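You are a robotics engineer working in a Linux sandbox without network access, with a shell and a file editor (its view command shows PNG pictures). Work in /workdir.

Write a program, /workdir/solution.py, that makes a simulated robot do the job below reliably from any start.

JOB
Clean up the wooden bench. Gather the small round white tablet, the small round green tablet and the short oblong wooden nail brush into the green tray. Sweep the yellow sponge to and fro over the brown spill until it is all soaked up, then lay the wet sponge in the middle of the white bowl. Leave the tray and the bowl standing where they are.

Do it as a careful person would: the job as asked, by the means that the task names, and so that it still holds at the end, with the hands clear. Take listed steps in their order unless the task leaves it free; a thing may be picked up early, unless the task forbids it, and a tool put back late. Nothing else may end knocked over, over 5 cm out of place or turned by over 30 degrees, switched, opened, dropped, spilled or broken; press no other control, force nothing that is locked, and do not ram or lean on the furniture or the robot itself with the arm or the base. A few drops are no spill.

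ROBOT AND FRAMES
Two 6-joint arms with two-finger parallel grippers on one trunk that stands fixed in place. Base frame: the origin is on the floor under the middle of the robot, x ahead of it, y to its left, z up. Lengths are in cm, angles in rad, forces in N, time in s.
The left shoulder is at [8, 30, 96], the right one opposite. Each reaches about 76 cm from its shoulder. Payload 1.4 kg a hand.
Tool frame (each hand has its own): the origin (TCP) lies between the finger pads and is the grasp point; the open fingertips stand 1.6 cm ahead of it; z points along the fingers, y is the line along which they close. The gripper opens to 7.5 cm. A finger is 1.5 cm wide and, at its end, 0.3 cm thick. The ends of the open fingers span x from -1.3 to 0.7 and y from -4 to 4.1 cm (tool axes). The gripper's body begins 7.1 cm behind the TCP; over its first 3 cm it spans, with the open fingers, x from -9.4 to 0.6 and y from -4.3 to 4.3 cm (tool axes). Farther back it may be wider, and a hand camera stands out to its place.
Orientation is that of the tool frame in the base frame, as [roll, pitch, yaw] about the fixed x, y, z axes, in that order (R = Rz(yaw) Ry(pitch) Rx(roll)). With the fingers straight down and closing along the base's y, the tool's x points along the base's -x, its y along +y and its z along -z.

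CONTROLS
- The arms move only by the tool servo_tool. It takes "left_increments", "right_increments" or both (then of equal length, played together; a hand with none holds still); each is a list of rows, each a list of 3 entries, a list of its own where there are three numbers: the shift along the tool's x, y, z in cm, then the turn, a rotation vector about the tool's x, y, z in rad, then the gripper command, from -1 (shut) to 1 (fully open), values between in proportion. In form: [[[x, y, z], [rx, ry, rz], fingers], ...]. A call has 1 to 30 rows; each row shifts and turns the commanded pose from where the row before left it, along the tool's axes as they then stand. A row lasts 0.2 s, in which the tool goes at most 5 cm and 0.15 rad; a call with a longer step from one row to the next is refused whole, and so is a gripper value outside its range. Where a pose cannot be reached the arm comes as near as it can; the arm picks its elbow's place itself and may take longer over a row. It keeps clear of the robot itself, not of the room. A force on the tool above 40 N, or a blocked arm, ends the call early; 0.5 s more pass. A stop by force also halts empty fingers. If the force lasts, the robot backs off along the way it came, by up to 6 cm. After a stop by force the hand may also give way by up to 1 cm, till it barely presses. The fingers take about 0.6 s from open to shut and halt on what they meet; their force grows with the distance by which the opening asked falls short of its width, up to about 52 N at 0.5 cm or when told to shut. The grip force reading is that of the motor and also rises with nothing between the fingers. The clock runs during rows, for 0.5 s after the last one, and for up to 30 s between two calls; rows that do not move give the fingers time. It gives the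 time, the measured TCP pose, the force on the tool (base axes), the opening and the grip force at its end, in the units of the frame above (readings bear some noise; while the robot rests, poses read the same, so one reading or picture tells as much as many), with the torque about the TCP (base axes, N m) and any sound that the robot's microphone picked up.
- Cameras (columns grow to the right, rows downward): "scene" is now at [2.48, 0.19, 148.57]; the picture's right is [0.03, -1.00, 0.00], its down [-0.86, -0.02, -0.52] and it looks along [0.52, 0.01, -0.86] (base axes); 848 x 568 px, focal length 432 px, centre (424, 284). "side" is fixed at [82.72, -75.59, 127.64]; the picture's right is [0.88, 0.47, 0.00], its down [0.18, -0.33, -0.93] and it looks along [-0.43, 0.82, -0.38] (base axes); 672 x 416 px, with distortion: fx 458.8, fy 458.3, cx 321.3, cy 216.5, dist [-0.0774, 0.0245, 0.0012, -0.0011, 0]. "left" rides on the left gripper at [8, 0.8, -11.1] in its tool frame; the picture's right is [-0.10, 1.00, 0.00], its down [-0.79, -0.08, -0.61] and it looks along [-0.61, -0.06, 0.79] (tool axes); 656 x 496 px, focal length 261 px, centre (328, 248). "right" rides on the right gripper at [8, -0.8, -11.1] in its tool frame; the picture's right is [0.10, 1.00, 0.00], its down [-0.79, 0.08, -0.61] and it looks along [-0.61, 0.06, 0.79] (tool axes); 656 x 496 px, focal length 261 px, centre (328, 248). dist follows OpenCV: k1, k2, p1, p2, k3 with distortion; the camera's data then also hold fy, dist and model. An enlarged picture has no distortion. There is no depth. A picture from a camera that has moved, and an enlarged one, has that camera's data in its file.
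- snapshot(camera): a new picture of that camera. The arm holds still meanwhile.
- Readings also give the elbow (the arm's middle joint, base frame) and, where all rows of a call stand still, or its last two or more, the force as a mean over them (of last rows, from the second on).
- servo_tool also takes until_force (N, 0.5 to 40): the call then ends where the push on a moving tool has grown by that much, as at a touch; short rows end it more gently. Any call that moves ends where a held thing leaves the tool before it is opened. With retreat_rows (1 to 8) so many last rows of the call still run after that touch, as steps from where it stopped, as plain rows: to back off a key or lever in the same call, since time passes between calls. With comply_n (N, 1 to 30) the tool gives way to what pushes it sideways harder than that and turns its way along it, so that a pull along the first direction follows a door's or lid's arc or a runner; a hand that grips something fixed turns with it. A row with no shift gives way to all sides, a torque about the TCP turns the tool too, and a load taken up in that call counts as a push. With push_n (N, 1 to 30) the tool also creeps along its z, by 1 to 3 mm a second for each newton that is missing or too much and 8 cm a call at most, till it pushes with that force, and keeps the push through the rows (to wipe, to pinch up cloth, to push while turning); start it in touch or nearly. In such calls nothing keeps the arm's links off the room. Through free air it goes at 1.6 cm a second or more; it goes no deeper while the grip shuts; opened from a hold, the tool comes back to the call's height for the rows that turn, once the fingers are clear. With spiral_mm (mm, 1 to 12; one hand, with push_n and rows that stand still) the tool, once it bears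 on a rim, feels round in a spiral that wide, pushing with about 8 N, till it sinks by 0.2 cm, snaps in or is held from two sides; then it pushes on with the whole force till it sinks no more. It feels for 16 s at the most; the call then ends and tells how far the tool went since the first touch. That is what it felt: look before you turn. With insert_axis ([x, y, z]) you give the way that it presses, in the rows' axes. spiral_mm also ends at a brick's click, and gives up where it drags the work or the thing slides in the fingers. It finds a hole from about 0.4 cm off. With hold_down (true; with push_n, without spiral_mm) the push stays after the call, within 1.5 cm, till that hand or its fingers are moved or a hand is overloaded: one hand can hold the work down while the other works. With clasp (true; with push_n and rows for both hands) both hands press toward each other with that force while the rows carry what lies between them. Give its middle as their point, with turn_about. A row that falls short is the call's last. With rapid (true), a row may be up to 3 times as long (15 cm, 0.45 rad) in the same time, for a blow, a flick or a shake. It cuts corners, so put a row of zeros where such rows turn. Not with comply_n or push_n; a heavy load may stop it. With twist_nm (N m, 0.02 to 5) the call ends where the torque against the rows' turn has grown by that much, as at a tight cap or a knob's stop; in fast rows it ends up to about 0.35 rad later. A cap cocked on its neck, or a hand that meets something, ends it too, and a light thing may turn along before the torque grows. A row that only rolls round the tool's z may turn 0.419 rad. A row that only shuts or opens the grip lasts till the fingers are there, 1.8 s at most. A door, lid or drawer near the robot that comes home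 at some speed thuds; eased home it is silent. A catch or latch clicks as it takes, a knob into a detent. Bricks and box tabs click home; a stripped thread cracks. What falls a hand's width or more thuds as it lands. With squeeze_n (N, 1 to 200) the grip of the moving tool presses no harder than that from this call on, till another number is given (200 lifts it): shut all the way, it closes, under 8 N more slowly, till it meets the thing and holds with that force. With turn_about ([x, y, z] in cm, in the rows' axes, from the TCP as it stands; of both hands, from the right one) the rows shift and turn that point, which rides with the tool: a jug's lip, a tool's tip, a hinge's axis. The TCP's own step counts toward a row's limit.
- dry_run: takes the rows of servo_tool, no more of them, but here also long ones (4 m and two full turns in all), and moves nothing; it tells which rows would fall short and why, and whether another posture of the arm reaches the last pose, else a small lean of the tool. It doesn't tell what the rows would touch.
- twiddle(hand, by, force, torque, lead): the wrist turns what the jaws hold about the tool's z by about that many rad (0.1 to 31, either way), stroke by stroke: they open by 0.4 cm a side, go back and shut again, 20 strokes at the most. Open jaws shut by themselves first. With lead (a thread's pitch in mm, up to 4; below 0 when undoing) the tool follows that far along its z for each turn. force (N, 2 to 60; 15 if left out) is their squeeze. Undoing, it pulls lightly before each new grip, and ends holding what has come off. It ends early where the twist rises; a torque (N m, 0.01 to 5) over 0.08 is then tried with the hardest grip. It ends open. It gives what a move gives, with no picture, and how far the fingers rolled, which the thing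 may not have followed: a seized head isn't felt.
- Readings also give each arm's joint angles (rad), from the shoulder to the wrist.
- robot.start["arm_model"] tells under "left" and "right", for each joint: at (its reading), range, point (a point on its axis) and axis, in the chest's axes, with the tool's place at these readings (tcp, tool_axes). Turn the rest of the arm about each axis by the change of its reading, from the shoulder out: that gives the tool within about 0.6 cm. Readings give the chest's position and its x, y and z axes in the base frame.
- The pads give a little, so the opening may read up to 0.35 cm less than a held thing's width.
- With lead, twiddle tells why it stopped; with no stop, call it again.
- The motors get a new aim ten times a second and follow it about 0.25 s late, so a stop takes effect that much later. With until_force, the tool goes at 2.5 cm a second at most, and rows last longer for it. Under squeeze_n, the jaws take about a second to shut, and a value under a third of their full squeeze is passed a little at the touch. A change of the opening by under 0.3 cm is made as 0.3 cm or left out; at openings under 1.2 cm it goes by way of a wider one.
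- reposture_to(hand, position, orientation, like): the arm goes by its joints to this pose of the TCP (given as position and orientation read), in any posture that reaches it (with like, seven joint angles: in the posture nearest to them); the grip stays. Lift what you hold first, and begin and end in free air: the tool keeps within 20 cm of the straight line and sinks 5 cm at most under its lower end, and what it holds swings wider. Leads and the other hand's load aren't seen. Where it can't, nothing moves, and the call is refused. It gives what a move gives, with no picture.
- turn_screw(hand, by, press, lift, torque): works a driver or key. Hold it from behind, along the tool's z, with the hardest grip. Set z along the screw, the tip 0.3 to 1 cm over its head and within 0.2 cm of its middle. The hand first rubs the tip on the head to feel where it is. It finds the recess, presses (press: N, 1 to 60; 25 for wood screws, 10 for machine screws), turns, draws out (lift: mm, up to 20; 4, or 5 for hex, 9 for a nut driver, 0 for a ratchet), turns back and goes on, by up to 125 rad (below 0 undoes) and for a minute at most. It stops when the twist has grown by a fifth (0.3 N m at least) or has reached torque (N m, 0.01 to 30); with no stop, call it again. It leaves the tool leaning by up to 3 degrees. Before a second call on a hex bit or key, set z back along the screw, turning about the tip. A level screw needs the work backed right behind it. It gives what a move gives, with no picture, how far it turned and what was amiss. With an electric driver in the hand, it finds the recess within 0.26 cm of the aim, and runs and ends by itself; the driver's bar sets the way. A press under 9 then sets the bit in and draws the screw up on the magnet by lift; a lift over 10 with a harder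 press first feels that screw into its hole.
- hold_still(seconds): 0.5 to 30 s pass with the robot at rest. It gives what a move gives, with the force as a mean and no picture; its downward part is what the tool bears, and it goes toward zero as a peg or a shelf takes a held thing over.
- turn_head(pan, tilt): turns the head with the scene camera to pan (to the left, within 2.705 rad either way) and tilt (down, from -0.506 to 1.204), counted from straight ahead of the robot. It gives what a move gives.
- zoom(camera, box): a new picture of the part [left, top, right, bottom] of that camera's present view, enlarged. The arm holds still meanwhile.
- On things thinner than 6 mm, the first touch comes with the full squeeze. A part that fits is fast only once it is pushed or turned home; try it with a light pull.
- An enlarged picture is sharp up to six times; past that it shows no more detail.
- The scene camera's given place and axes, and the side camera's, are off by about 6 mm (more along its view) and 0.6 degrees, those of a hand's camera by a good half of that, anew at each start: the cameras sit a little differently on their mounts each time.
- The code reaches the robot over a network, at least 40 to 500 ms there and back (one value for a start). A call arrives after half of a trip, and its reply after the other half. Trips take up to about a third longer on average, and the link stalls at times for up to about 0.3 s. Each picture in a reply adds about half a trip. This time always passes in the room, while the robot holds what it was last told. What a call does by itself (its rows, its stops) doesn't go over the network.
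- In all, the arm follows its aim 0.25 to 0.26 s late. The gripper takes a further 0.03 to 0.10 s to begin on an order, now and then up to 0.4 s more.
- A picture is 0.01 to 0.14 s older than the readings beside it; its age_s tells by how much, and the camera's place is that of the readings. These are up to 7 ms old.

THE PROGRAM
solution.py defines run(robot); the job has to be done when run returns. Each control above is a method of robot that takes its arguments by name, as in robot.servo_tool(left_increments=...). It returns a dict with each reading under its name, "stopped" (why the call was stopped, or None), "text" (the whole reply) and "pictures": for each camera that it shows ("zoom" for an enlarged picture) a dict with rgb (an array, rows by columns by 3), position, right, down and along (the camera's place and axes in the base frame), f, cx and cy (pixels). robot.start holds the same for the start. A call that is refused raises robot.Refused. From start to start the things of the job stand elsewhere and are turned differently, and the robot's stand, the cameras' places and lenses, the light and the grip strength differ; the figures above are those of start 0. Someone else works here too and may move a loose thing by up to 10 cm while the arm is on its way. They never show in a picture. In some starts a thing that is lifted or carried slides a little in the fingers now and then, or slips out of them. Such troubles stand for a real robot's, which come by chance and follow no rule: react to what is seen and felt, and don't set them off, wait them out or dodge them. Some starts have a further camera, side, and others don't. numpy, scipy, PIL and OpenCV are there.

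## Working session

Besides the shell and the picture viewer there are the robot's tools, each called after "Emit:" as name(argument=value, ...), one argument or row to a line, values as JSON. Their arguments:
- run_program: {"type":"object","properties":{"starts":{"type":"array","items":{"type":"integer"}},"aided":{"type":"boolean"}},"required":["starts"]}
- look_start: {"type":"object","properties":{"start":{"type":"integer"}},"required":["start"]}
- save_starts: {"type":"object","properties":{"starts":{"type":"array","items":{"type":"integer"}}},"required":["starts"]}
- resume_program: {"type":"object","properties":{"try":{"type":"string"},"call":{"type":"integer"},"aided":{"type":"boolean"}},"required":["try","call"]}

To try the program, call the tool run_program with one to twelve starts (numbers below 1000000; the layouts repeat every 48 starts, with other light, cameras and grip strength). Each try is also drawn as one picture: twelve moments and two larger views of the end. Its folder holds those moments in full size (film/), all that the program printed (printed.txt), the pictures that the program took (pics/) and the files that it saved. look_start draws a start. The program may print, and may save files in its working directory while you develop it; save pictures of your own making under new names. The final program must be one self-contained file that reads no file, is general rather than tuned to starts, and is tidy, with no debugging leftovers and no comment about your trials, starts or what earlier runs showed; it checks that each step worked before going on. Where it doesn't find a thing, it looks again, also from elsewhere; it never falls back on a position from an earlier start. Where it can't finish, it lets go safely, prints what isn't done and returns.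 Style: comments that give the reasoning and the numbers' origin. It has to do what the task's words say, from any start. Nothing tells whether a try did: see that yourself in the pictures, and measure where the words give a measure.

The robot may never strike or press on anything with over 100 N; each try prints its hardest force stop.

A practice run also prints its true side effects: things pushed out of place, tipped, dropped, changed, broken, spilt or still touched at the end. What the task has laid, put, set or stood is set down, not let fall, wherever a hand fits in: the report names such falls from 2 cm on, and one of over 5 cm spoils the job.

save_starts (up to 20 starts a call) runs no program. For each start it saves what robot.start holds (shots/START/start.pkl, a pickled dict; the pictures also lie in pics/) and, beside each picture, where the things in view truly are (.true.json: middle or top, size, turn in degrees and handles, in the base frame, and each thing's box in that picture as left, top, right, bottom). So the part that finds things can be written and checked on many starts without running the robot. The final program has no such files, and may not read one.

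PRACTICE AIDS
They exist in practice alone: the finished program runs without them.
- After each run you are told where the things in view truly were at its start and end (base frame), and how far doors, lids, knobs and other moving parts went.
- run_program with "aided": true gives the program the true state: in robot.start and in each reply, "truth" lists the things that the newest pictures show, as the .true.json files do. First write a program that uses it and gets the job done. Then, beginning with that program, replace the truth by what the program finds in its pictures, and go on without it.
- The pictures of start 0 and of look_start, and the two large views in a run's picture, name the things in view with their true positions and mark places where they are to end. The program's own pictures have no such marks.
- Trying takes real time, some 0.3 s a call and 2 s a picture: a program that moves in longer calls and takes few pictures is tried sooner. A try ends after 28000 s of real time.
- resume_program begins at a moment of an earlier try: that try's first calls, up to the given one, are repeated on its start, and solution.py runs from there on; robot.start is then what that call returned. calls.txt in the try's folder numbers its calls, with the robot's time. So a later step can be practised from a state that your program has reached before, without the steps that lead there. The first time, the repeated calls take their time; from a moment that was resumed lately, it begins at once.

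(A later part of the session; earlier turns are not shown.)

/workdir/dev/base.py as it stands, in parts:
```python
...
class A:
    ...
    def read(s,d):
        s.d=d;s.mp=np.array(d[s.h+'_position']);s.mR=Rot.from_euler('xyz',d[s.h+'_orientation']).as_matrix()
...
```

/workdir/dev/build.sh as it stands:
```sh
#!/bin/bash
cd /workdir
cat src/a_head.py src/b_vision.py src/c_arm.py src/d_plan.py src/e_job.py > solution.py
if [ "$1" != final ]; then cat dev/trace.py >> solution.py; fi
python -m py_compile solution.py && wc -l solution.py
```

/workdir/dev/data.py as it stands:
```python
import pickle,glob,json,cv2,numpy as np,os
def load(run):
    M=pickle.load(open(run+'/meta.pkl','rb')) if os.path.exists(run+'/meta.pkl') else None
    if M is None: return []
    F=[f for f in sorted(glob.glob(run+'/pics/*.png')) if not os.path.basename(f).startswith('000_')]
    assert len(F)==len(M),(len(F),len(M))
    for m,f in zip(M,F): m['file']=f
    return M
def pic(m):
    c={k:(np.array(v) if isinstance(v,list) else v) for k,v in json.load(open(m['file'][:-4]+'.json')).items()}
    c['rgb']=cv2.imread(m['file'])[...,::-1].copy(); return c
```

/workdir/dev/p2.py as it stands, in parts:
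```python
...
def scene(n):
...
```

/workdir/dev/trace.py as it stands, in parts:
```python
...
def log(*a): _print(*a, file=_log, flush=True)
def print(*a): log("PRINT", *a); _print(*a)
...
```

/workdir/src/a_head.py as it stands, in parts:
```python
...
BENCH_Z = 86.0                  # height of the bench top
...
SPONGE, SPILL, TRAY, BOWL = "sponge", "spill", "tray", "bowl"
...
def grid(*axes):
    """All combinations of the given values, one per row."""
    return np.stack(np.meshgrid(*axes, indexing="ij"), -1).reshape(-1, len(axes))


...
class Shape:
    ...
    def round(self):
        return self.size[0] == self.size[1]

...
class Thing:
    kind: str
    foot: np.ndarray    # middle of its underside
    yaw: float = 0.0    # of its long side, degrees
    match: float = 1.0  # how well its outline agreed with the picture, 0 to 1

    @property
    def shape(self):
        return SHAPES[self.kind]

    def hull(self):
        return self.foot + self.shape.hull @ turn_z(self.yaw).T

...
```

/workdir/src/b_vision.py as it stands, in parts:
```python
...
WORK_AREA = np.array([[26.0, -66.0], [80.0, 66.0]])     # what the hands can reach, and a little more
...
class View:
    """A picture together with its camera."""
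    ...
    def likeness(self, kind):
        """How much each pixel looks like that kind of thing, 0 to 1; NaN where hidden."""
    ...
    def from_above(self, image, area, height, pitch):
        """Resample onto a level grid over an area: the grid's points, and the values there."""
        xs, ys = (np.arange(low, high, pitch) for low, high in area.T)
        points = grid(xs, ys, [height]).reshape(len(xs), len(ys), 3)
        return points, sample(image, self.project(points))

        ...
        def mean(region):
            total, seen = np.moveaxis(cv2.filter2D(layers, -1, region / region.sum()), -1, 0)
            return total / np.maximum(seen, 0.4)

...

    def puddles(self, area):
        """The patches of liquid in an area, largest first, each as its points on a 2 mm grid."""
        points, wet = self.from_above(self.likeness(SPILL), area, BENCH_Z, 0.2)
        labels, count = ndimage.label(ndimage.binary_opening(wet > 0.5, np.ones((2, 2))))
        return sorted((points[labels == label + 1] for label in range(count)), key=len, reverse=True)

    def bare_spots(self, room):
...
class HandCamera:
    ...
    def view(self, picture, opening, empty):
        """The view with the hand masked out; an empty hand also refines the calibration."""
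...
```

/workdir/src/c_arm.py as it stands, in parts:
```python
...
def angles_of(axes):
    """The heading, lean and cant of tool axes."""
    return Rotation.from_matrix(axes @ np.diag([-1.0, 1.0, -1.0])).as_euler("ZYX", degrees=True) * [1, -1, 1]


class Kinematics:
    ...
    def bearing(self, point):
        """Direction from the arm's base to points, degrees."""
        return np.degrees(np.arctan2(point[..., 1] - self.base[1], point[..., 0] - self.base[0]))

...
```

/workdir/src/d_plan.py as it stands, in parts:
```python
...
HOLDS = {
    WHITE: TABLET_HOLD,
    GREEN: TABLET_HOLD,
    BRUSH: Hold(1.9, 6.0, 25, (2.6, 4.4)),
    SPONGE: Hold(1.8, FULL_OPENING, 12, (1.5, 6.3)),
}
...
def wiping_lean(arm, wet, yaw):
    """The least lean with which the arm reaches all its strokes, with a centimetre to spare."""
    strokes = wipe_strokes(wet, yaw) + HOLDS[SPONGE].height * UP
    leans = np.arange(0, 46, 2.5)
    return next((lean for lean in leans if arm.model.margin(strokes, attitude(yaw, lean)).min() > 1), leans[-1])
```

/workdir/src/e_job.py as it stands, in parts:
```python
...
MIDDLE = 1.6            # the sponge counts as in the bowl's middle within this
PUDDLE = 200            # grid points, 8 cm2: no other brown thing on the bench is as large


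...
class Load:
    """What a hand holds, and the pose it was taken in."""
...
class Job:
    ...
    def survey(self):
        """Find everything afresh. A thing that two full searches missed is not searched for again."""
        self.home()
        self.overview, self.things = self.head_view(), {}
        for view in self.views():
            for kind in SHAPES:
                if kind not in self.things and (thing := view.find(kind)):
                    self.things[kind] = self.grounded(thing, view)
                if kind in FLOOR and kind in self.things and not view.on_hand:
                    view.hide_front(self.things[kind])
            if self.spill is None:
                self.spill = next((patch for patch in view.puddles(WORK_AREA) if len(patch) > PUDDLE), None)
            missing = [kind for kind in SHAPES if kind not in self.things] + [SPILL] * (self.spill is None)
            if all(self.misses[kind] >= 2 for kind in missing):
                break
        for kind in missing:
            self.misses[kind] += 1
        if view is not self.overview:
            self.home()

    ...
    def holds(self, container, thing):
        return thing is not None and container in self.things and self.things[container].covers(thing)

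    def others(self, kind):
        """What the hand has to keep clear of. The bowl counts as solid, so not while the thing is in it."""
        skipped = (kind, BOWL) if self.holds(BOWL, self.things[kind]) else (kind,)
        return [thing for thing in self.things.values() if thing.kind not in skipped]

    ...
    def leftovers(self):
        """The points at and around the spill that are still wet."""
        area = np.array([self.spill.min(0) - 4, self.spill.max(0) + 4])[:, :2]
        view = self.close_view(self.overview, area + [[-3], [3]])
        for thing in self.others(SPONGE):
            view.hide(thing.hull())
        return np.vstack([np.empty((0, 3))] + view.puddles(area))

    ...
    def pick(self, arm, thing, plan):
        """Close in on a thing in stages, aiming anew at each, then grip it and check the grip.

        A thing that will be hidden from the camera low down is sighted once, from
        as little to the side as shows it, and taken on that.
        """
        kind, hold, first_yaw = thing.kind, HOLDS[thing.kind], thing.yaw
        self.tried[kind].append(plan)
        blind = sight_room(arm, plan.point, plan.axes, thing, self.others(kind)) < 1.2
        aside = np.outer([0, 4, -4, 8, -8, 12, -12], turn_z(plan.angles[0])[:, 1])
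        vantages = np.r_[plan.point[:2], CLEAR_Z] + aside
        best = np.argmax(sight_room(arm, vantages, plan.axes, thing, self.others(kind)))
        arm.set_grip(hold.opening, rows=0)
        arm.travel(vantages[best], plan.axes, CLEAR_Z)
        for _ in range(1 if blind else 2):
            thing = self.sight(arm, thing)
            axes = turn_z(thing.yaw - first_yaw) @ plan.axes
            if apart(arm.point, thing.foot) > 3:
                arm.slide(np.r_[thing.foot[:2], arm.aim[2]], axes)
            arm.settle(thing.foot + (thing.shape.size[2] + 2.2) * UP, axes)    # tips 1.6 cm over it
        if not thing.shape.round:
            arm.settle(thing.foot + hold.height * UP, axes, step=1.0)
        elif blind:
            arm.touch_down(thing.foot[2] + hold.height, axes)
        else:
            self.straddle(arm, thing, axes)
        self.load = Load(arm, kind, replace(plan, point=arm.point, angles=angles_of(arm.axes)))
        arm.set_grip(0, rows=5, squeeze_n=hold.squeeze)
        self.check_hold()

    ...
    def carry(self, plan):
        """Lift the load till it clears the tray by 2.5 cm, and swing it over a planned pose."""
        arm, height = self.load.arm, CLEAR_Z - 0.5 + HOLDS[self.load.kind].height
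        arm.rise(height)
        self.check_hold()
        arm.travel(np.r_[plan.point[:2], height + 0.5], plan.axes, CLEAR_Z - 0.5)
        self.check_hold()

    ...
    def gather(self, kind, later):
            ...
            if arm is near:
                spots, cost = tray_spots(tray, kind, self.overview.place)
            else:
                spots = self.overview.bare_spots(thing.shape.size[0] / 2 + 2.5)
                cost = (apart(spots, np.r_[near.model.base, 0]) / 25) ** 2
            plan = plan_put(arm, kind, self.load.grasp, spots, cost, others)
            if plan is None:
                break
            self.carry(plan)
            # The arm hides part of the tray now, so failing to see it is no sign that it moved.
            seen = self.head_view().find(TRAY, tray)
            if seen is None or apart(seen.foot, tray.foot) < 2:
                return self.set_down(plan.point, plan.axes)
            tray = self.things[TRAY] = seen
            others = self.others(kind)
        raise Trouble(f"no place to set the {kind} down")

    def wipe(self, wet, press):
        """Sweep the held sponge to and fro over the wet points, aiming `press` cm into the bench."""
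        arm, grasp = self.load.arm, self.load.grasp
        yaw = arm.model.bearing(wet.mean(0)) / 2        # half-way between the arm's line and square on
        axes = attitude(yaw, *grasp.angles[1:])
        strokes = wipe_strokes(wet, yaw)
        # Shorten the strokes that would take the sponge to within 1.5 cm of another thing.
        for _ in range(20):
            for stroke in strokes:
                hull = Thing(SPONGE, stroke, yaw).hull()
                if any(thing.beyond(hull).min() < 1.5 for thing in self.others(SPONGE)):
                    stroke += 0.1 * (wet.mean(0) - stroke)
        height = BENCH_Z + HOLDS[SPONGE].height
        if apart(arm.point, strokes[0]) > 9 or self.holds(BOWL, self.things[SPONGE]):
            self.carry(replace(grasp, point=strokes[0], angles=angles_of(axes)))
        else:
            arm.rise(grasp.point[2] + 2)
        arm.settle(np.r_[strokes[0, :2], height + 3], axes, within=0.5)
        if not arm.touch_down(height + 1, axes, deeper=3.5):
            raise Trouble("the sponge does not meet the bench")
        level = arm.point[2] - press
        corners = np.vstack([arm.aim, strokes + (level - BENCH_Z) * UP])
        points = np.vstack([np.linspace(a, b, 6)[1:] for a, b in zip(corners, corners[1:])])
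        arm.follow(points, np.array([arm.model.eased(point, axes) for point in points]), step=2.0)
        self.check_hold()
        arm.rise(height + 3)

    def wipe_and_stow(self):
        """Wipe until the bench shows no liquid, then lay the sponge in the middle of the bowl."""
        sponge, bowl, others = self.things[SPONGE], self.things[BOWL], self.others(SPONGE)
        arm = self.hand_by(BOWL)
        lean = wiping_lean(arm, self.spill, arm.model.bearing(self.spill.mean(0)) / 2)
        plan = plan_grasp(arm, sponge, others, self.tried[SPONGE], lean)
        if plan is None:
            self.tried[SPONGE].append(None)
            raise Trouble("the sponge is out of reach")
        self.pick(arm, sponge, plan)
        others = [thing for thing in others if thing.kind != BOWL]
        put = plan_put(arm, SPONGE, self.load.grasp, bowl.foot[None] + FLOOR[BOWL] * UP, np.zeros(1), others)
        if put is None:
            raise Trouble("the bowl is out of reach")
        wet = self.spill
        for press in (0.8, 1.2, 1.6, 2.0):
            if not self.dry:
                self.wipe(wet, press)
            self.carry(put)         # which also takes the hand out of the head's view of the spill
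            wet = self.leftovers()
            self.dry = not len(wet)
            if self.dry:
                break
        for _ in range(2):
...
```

View /workdir/dev/a.png

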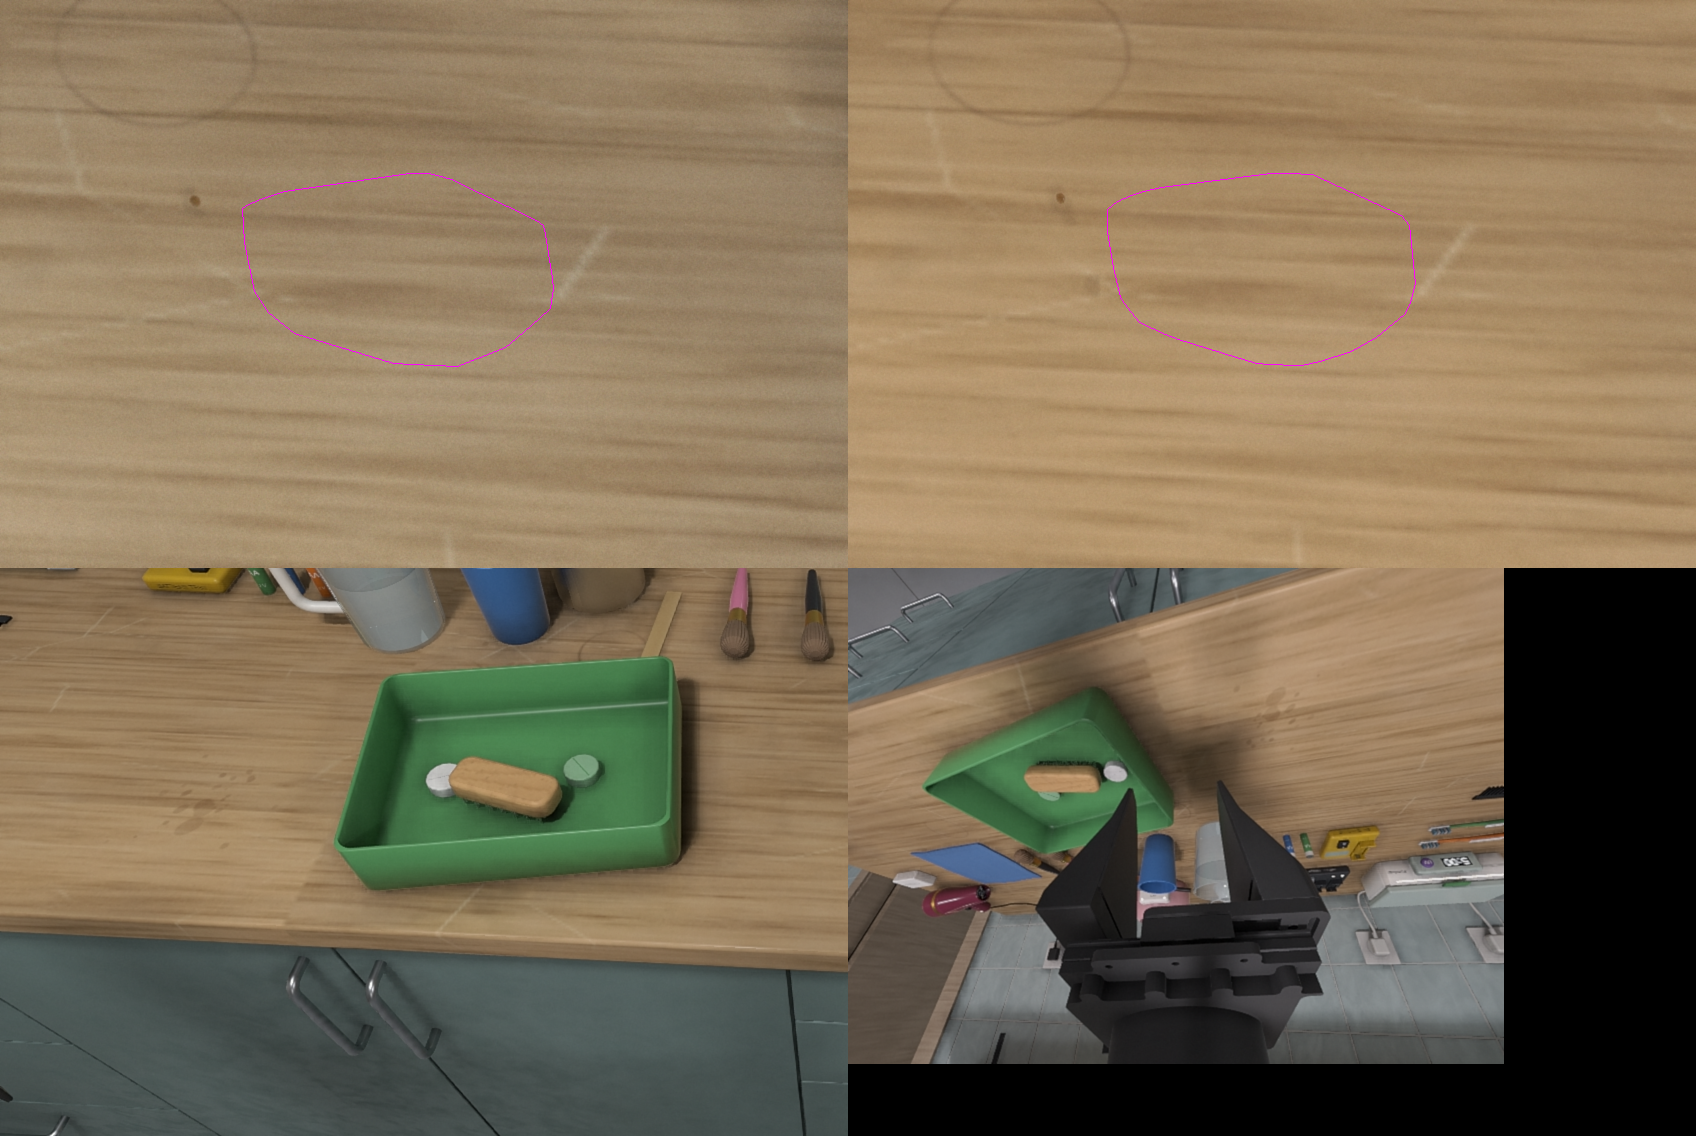

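```bash
cd /workdir && cat > dev/o1.py <<'E'
import re,glob,numpy as np
np.set_printoptions(precision=1,suppress=True)
def vec(s): return np.array([float(x) for x in re.search(r'\[([^\]]*)\]',s).group(1).split()])
A=[]
for r in sorted(glob.glob('runs/00[89]_*')):
    L=open(r+'/log.txt').read().split('\n'); out=[]
    for i,l in enumerate(L):
        if l.startswith('pick'):
            kind=l.split()[2][:4]; head=vec(l); grip=put=None
        elif l.startswith('    set_grip 0 '): grip=vec(l)
        elif l.startswith('carry'): put=vec(l)
        elif l.startswith('survey') and 'put' in dir() and put is not None:
            t=[x for x in L[i+1:i+8] if x.startswith('   '+kind)]
            if t and kind!='spon':
                a,b=(grip-head)[:2],(put-vec(t[0]))[:2]
                if np.abs(b).max()<5: A.append(np.r_[a,b]); out.append('%s %s %s'%(kind,a,b))
            put=None
    print(r[5:],' | '.join(out))
A=np.array(A); print('raw rms',np.sqrt((A[:,2:]**2).mean(0)),np.abs(A[:,2:]).max(0))
for k in (.5,.7,1): d=A[:,2:]-k*A[:,:2]; print(k,np.sqrt((d**2).mean(0)).round(2),np.abs(d).max(0))
E
python dev/o1.py; cat > dev/v7.py <<'E'
from v1 import *
import glob
for r in sorted(glob.glob('runs/00[6789]_*')):
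    v=View(pic(dict(file=sorted(glob.glob(r+'/pics/*zoom.png'))[-1])))
    sp=View(pic(dict(file=sorted(glob.glob(r+'/pics/*scene.png'))[1]))).puddles(WORK_AREA)[0]
    area=np.array([sp.min(0)-4,sp.max(0)+4])[:,:2]; o=[]
    for img in (v.likeness(SPILL),v.red,v.red+0.5*v.yellow):
        P,w=v.from_above(img,area,86,0.1); w=ndimage.grey_opening(np.nan_to_num(w),size=(2,2)); k=np.unravel_index(w.argmax(),w.shape)
        o.append('%.2f %s'%(w.max(),(P[k]-sp.mean(0))[:2].round()))
    print(r[5:],*o)
E
python dev/v7.py
```

```text
008_start13 whit [0.4 0.7] [-0.3  0.4] | gree [0.6 0.3] [-0.   0.6] | nail [0.5 0.9] [0.2 0.6]
008_start15 whit [0.4 0.1] [-0.4 -0.4] | gree [0.7 0.4] [0.2 0.1] | gree [0.1 0.2] [-0.7 -0.8] | nail [1.  0.3] [ 0.2 -0.2]
008_start2 whit [-0.9 -2.7] [-0.  -0.9] | nail [ 0.8 -2.1] [-0.1 -0.4] | gree [ 0.3 -2.2] [-0.1 -0.3]
009_start10 whit [ 1.3 -1.6] [ 1.1 -0.2] | gree [ 1.8 -0.6] [0.7 0. ] | nail [ 1.4 -0.4] [1.5 0.2]
009_start11 whit [-0.6  1.5] [-1.   0.8] | gree [-0.8  1.3] [-1.5  1.2] | nail [-0.6  1.3] [-0.8  1. ]
009_start12 whit [ 0.3 -0.1] [0.5 0.5] | gree [0.8 0.3] [0.6 0.6] | nail [0.9 0.4] [0.6 0.6]
009_start14 whit [-0.3 -1.8] [-1.  -2.2] | gree [-0.5 -2.1] [-0.9 -1.9] | nail [-0.3 -2. ] [-1.  -1.7]
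009_start16 whit [-0.3 -0.7] [-0.4 -0.3] | gree [-0.5 -0.4] [-0.7 -0.5] | nail [-0.1 -0.2] [-0.5 -0.5]
009_start17 whit [-0.2  0.6] [-0.5  0. ] | gree [-0.6  0.5] [-1.4  0.3] | nail [-0.2  0.6] [-0.9  0.5]
009_start18 whit [ 0.1 -0.5] [0.2 0.1] | gree [ 0.4 -0.7] [-0.2 -0.1] | nail [0.4 0.2] [0.4 0.2]
009_start19 whit [-0.6 -1. ] [-0.4 -0.1] | gree [-0.4 -0.9] [-0.5 -0.3] | nail [ 0.1 -1.2] [-0.4 -0.1]
raw rms [0.7 0.8] [1.5 2.2]
0.5 [0.5 0.5] [1.1 1.3]
0.7 [0.5 0.5] [1.  1.2]
1 [0.6 0.8] [1.2 1.9]
006_start0 0.00 [-8. -9.] 0.06 [6. 4.] 0.09 [6. 4.]
006_start7 0.00 [-8. -9.] 0.05 [6. 4.] 0.08 [6. 4.]
007_start13 0.00 [-8. -9.] 0.05 [6. 3.] 0.09 [6. 4.]
007_start2 0.00 [-8. -9.] 0.04 [6. 2.] 0.08 [6. 5.]
007_start3 0.00 [-8. -9.] 0.04 [6. 4.] 0.08 [6. 5.]
007_start4 0.00 [-8. -9.] 0.06 [6. 4.] 0.10 [6. 4.]
007_start5 0.01 [2. 6.] 0.06 [2. 6.] 0.11 [2. 6.]
007_start6 0.00 [-8. -9.] 0.06 [6. 2.] 0.10 [6. 2.]
007_start8 0.00 [-8. -9.] 0.06 [6. 3.] 0.10 [6. 4.]
007_start9 0.00 [-8. -9.] 0.04 [6. 3.] 0.07 [6. 2.]
008_start13 0.30 [2. 6.] 0.11 [2. 6.] 0.21 [2. 6.]
008_start15 0.00 [-8. -9.] 0.05 [6. 4.] 0.09 [6. 4.]
008_start2 0.00 [-8. -9.] 0.04 [6. 5.] 0.08 [6. 5.]
009_start10 0.00 [-8. -9.] 0.05 [6. 3.] 0.08 [6. 3.]
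009_start11 0.00 [-8. -9.] 0.06 [6. 5.] 0.10 [6. 3.]
009_start12 0.00 [-8. -9.] 0.05 [6. 3.] 0.09 [6. 3.]
009_start14 0.00 [-8. -9.] 0.05 [6. 2.] 0.08 [6. 2.]
009_start16 0.00 [-8. -9.] 0.07 [6. 3.] 0.10 [6. 4.]
009_start17 0.45 [2. 6.] 0.13 [2. 6.] 0.21 [2. 6.]
009_start18 0.00 [-8. -9.] 0.06 [6. 2.] 0.10 [6. 2.]
009_start19 0.00 [-8. -9.] 0.06 [6. 4.] 0.09 [6. 2.]
```

```bash
cd /workdir && cat > dev/sub.py <<'E'
def sub(path, old, new):
    s=open(path).read(); assert s.count(old)==1,(path,old,s.count(old)); open(path,'w').write(s.replace(old,new))
A,V,C,P,J=('src/%s.py'%n for n in ('a_head','b_vision','c_arm','d_plan','e_job'))
E
python - <<'E'
import sys; sys.path.insert(0,'dev')
from sub import *
sub(V,'''    def puddles(self, area):
        """The patches of liquid in an area, largest first, each as its points on a 2 mm grid."""
        points, wet = self.from_above(self.likeness(SPILL), area, BENCH_Z, 0.2)
        labels, count = ndimage.label(ndimage.binary_opening(wet > 0.5, np.ones((2, 2))))
        return sorted((points[labels == label + 1] for label in range(count)), key=len, reverse=True)
''','''    def puddle(self):
        """The points of the largest patch of liquid, or None; no other brown thing covers 8 cm2."""
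        points, wet = self.from_above(self.likeness(SPILL), WORK_AREA, BENCH_Z, 0.2)
        labels, count = ndimage.label(ndimage.binary_opening(wet > 0.5, np.ones((2, 2))))
        largest = max((points[labels == label + 1] for label in range(count)), key=len, default=[])
        return largest if len(largest) * 0.2**2 > 8 else None

    def drops(self, area):
        """The points of all liquid in an area, down to faint drops 2 mm across."""
        points, wet = self.from_above(self.likeness(SPILL), area, BENCH_Z, 0.1)
        return points[ndimage.binary_opening(wet > 0.15, np.ones((2, 2)))]
''')
sub(J,'''PUDDLE = 200            # grid points, 8 cm2: no other brown thing on the bench is as large
''','')
sub(J,'next((patch for patch in view.puddles(WORK_AREA) if len(patch) > PUDDLE), None)','view.puddle()')
sub(J,'np.vstack([np.empty((0, 3))] + view.puddles(area))','view.drops(area)')
sub(J,'''    kind: str
    grasp: Plan
''','''    kind: str
    grasp: Plan
    offset: np.ndarray      # to add to a place that the head sees, for this arm to get there
''')
sub(J,'''        self.load = Load(arm, kind, replace(plan, point=arm.point, angles=angles_of(arm.axes)))
''','''        # Of the difference between the two cameras, about two thirds holds for other places too.
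        offset = (thing.foot - plan.point) * [0.7, 0.7, 0]
        self.load = Load(arm, kind, replace(plan, point=arm.point, angles=angles_of(arm.axes)), offset)
''')
sub(J,'''                break
            self.carry(plan)
''','''                break
            plan = replace(plan, point=plan.point + self.load.offset)
            self.carry(plan)
''')
sub(J,'''        height = BENCH_Z + HOLDS[SPONGE].height
''','''        strokes += self.load.offset
        height = BENCH_Z + HOLDS[SPONGE].height
''')
sub(J,'''        lean = wiping_lean(arm, self.spill, arm.model.bearing(self.spill.mean(0)) / 2)
''','''        wet = np.vstack([self.spill, self.leftovers()])     # with the splashes around it
        lean = wiping_lean(arm, wet, arm.model.bearing(wet.mean(0)) / 2)
''')
sub(J,'''        wet = self.spill
''','''        put = replace(put, point=put.point + self.load.offset)
''')
E
dev/build.sh; cat > dev/v7.py <<'E'
from v1 import *
import glob
for r in sorted(glob.glob('runs/00[6789]_*')):
    sp=View(pic(dict(file=sorted(glob.glob(r+'/pics/*scene.png'))[1]))).puddle()
    area=np.array([sp.min(0)-4,sp.max(0)+4])[:,:2]; o=[]
    for f in sorted(glob.glob(r+'/pics/*zoom.png')):
        v=View(pic(dict(file=f)))
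        if v.f>1500: o.append(len(v.drops(area)))
    print(r[5:],o,end='; ')
E
python dev/v7.py
```

```text
1173 solution.py
006_start0 [0, 0]; 006_start7 [0, 0]; 007_start13 [0, 0, 0, 0, 0, 0, 0]; 007_start2 [0, 0, 0, 0, 0, 0, 0]; 007_start3 [0, 0]; 007_start4 [0, 0]; 007_start5 [0, 0]; 007_start6 [0, 0]; 007_start8 [0, 0]; 007_start9 [0, 0]; 008_start13 [6, 6]; 008_start15 [0, 0]; 008_start2 [0, 0]; 009_start10 [0, 0]; 009_start11 [0, 0]; 009_start12 [0, 0]; 009_start14 [0, 0]; 009_start16 [0, 0]; 009_start17 [4, 4]; 009_start18 [0, 0]; 009_start19 [0, 0]; 
```

```bash
cd /workdir && python - <<'E'
import sys; sys.path.insert(0,'dev')
from sub import *
sub(J,'self.holds(BOWL, self.things[kind]) else','self.holds(BOWL, self.things.get(kind)) else')
E
dev/build.sh
```

```text
1173 solution.py
```

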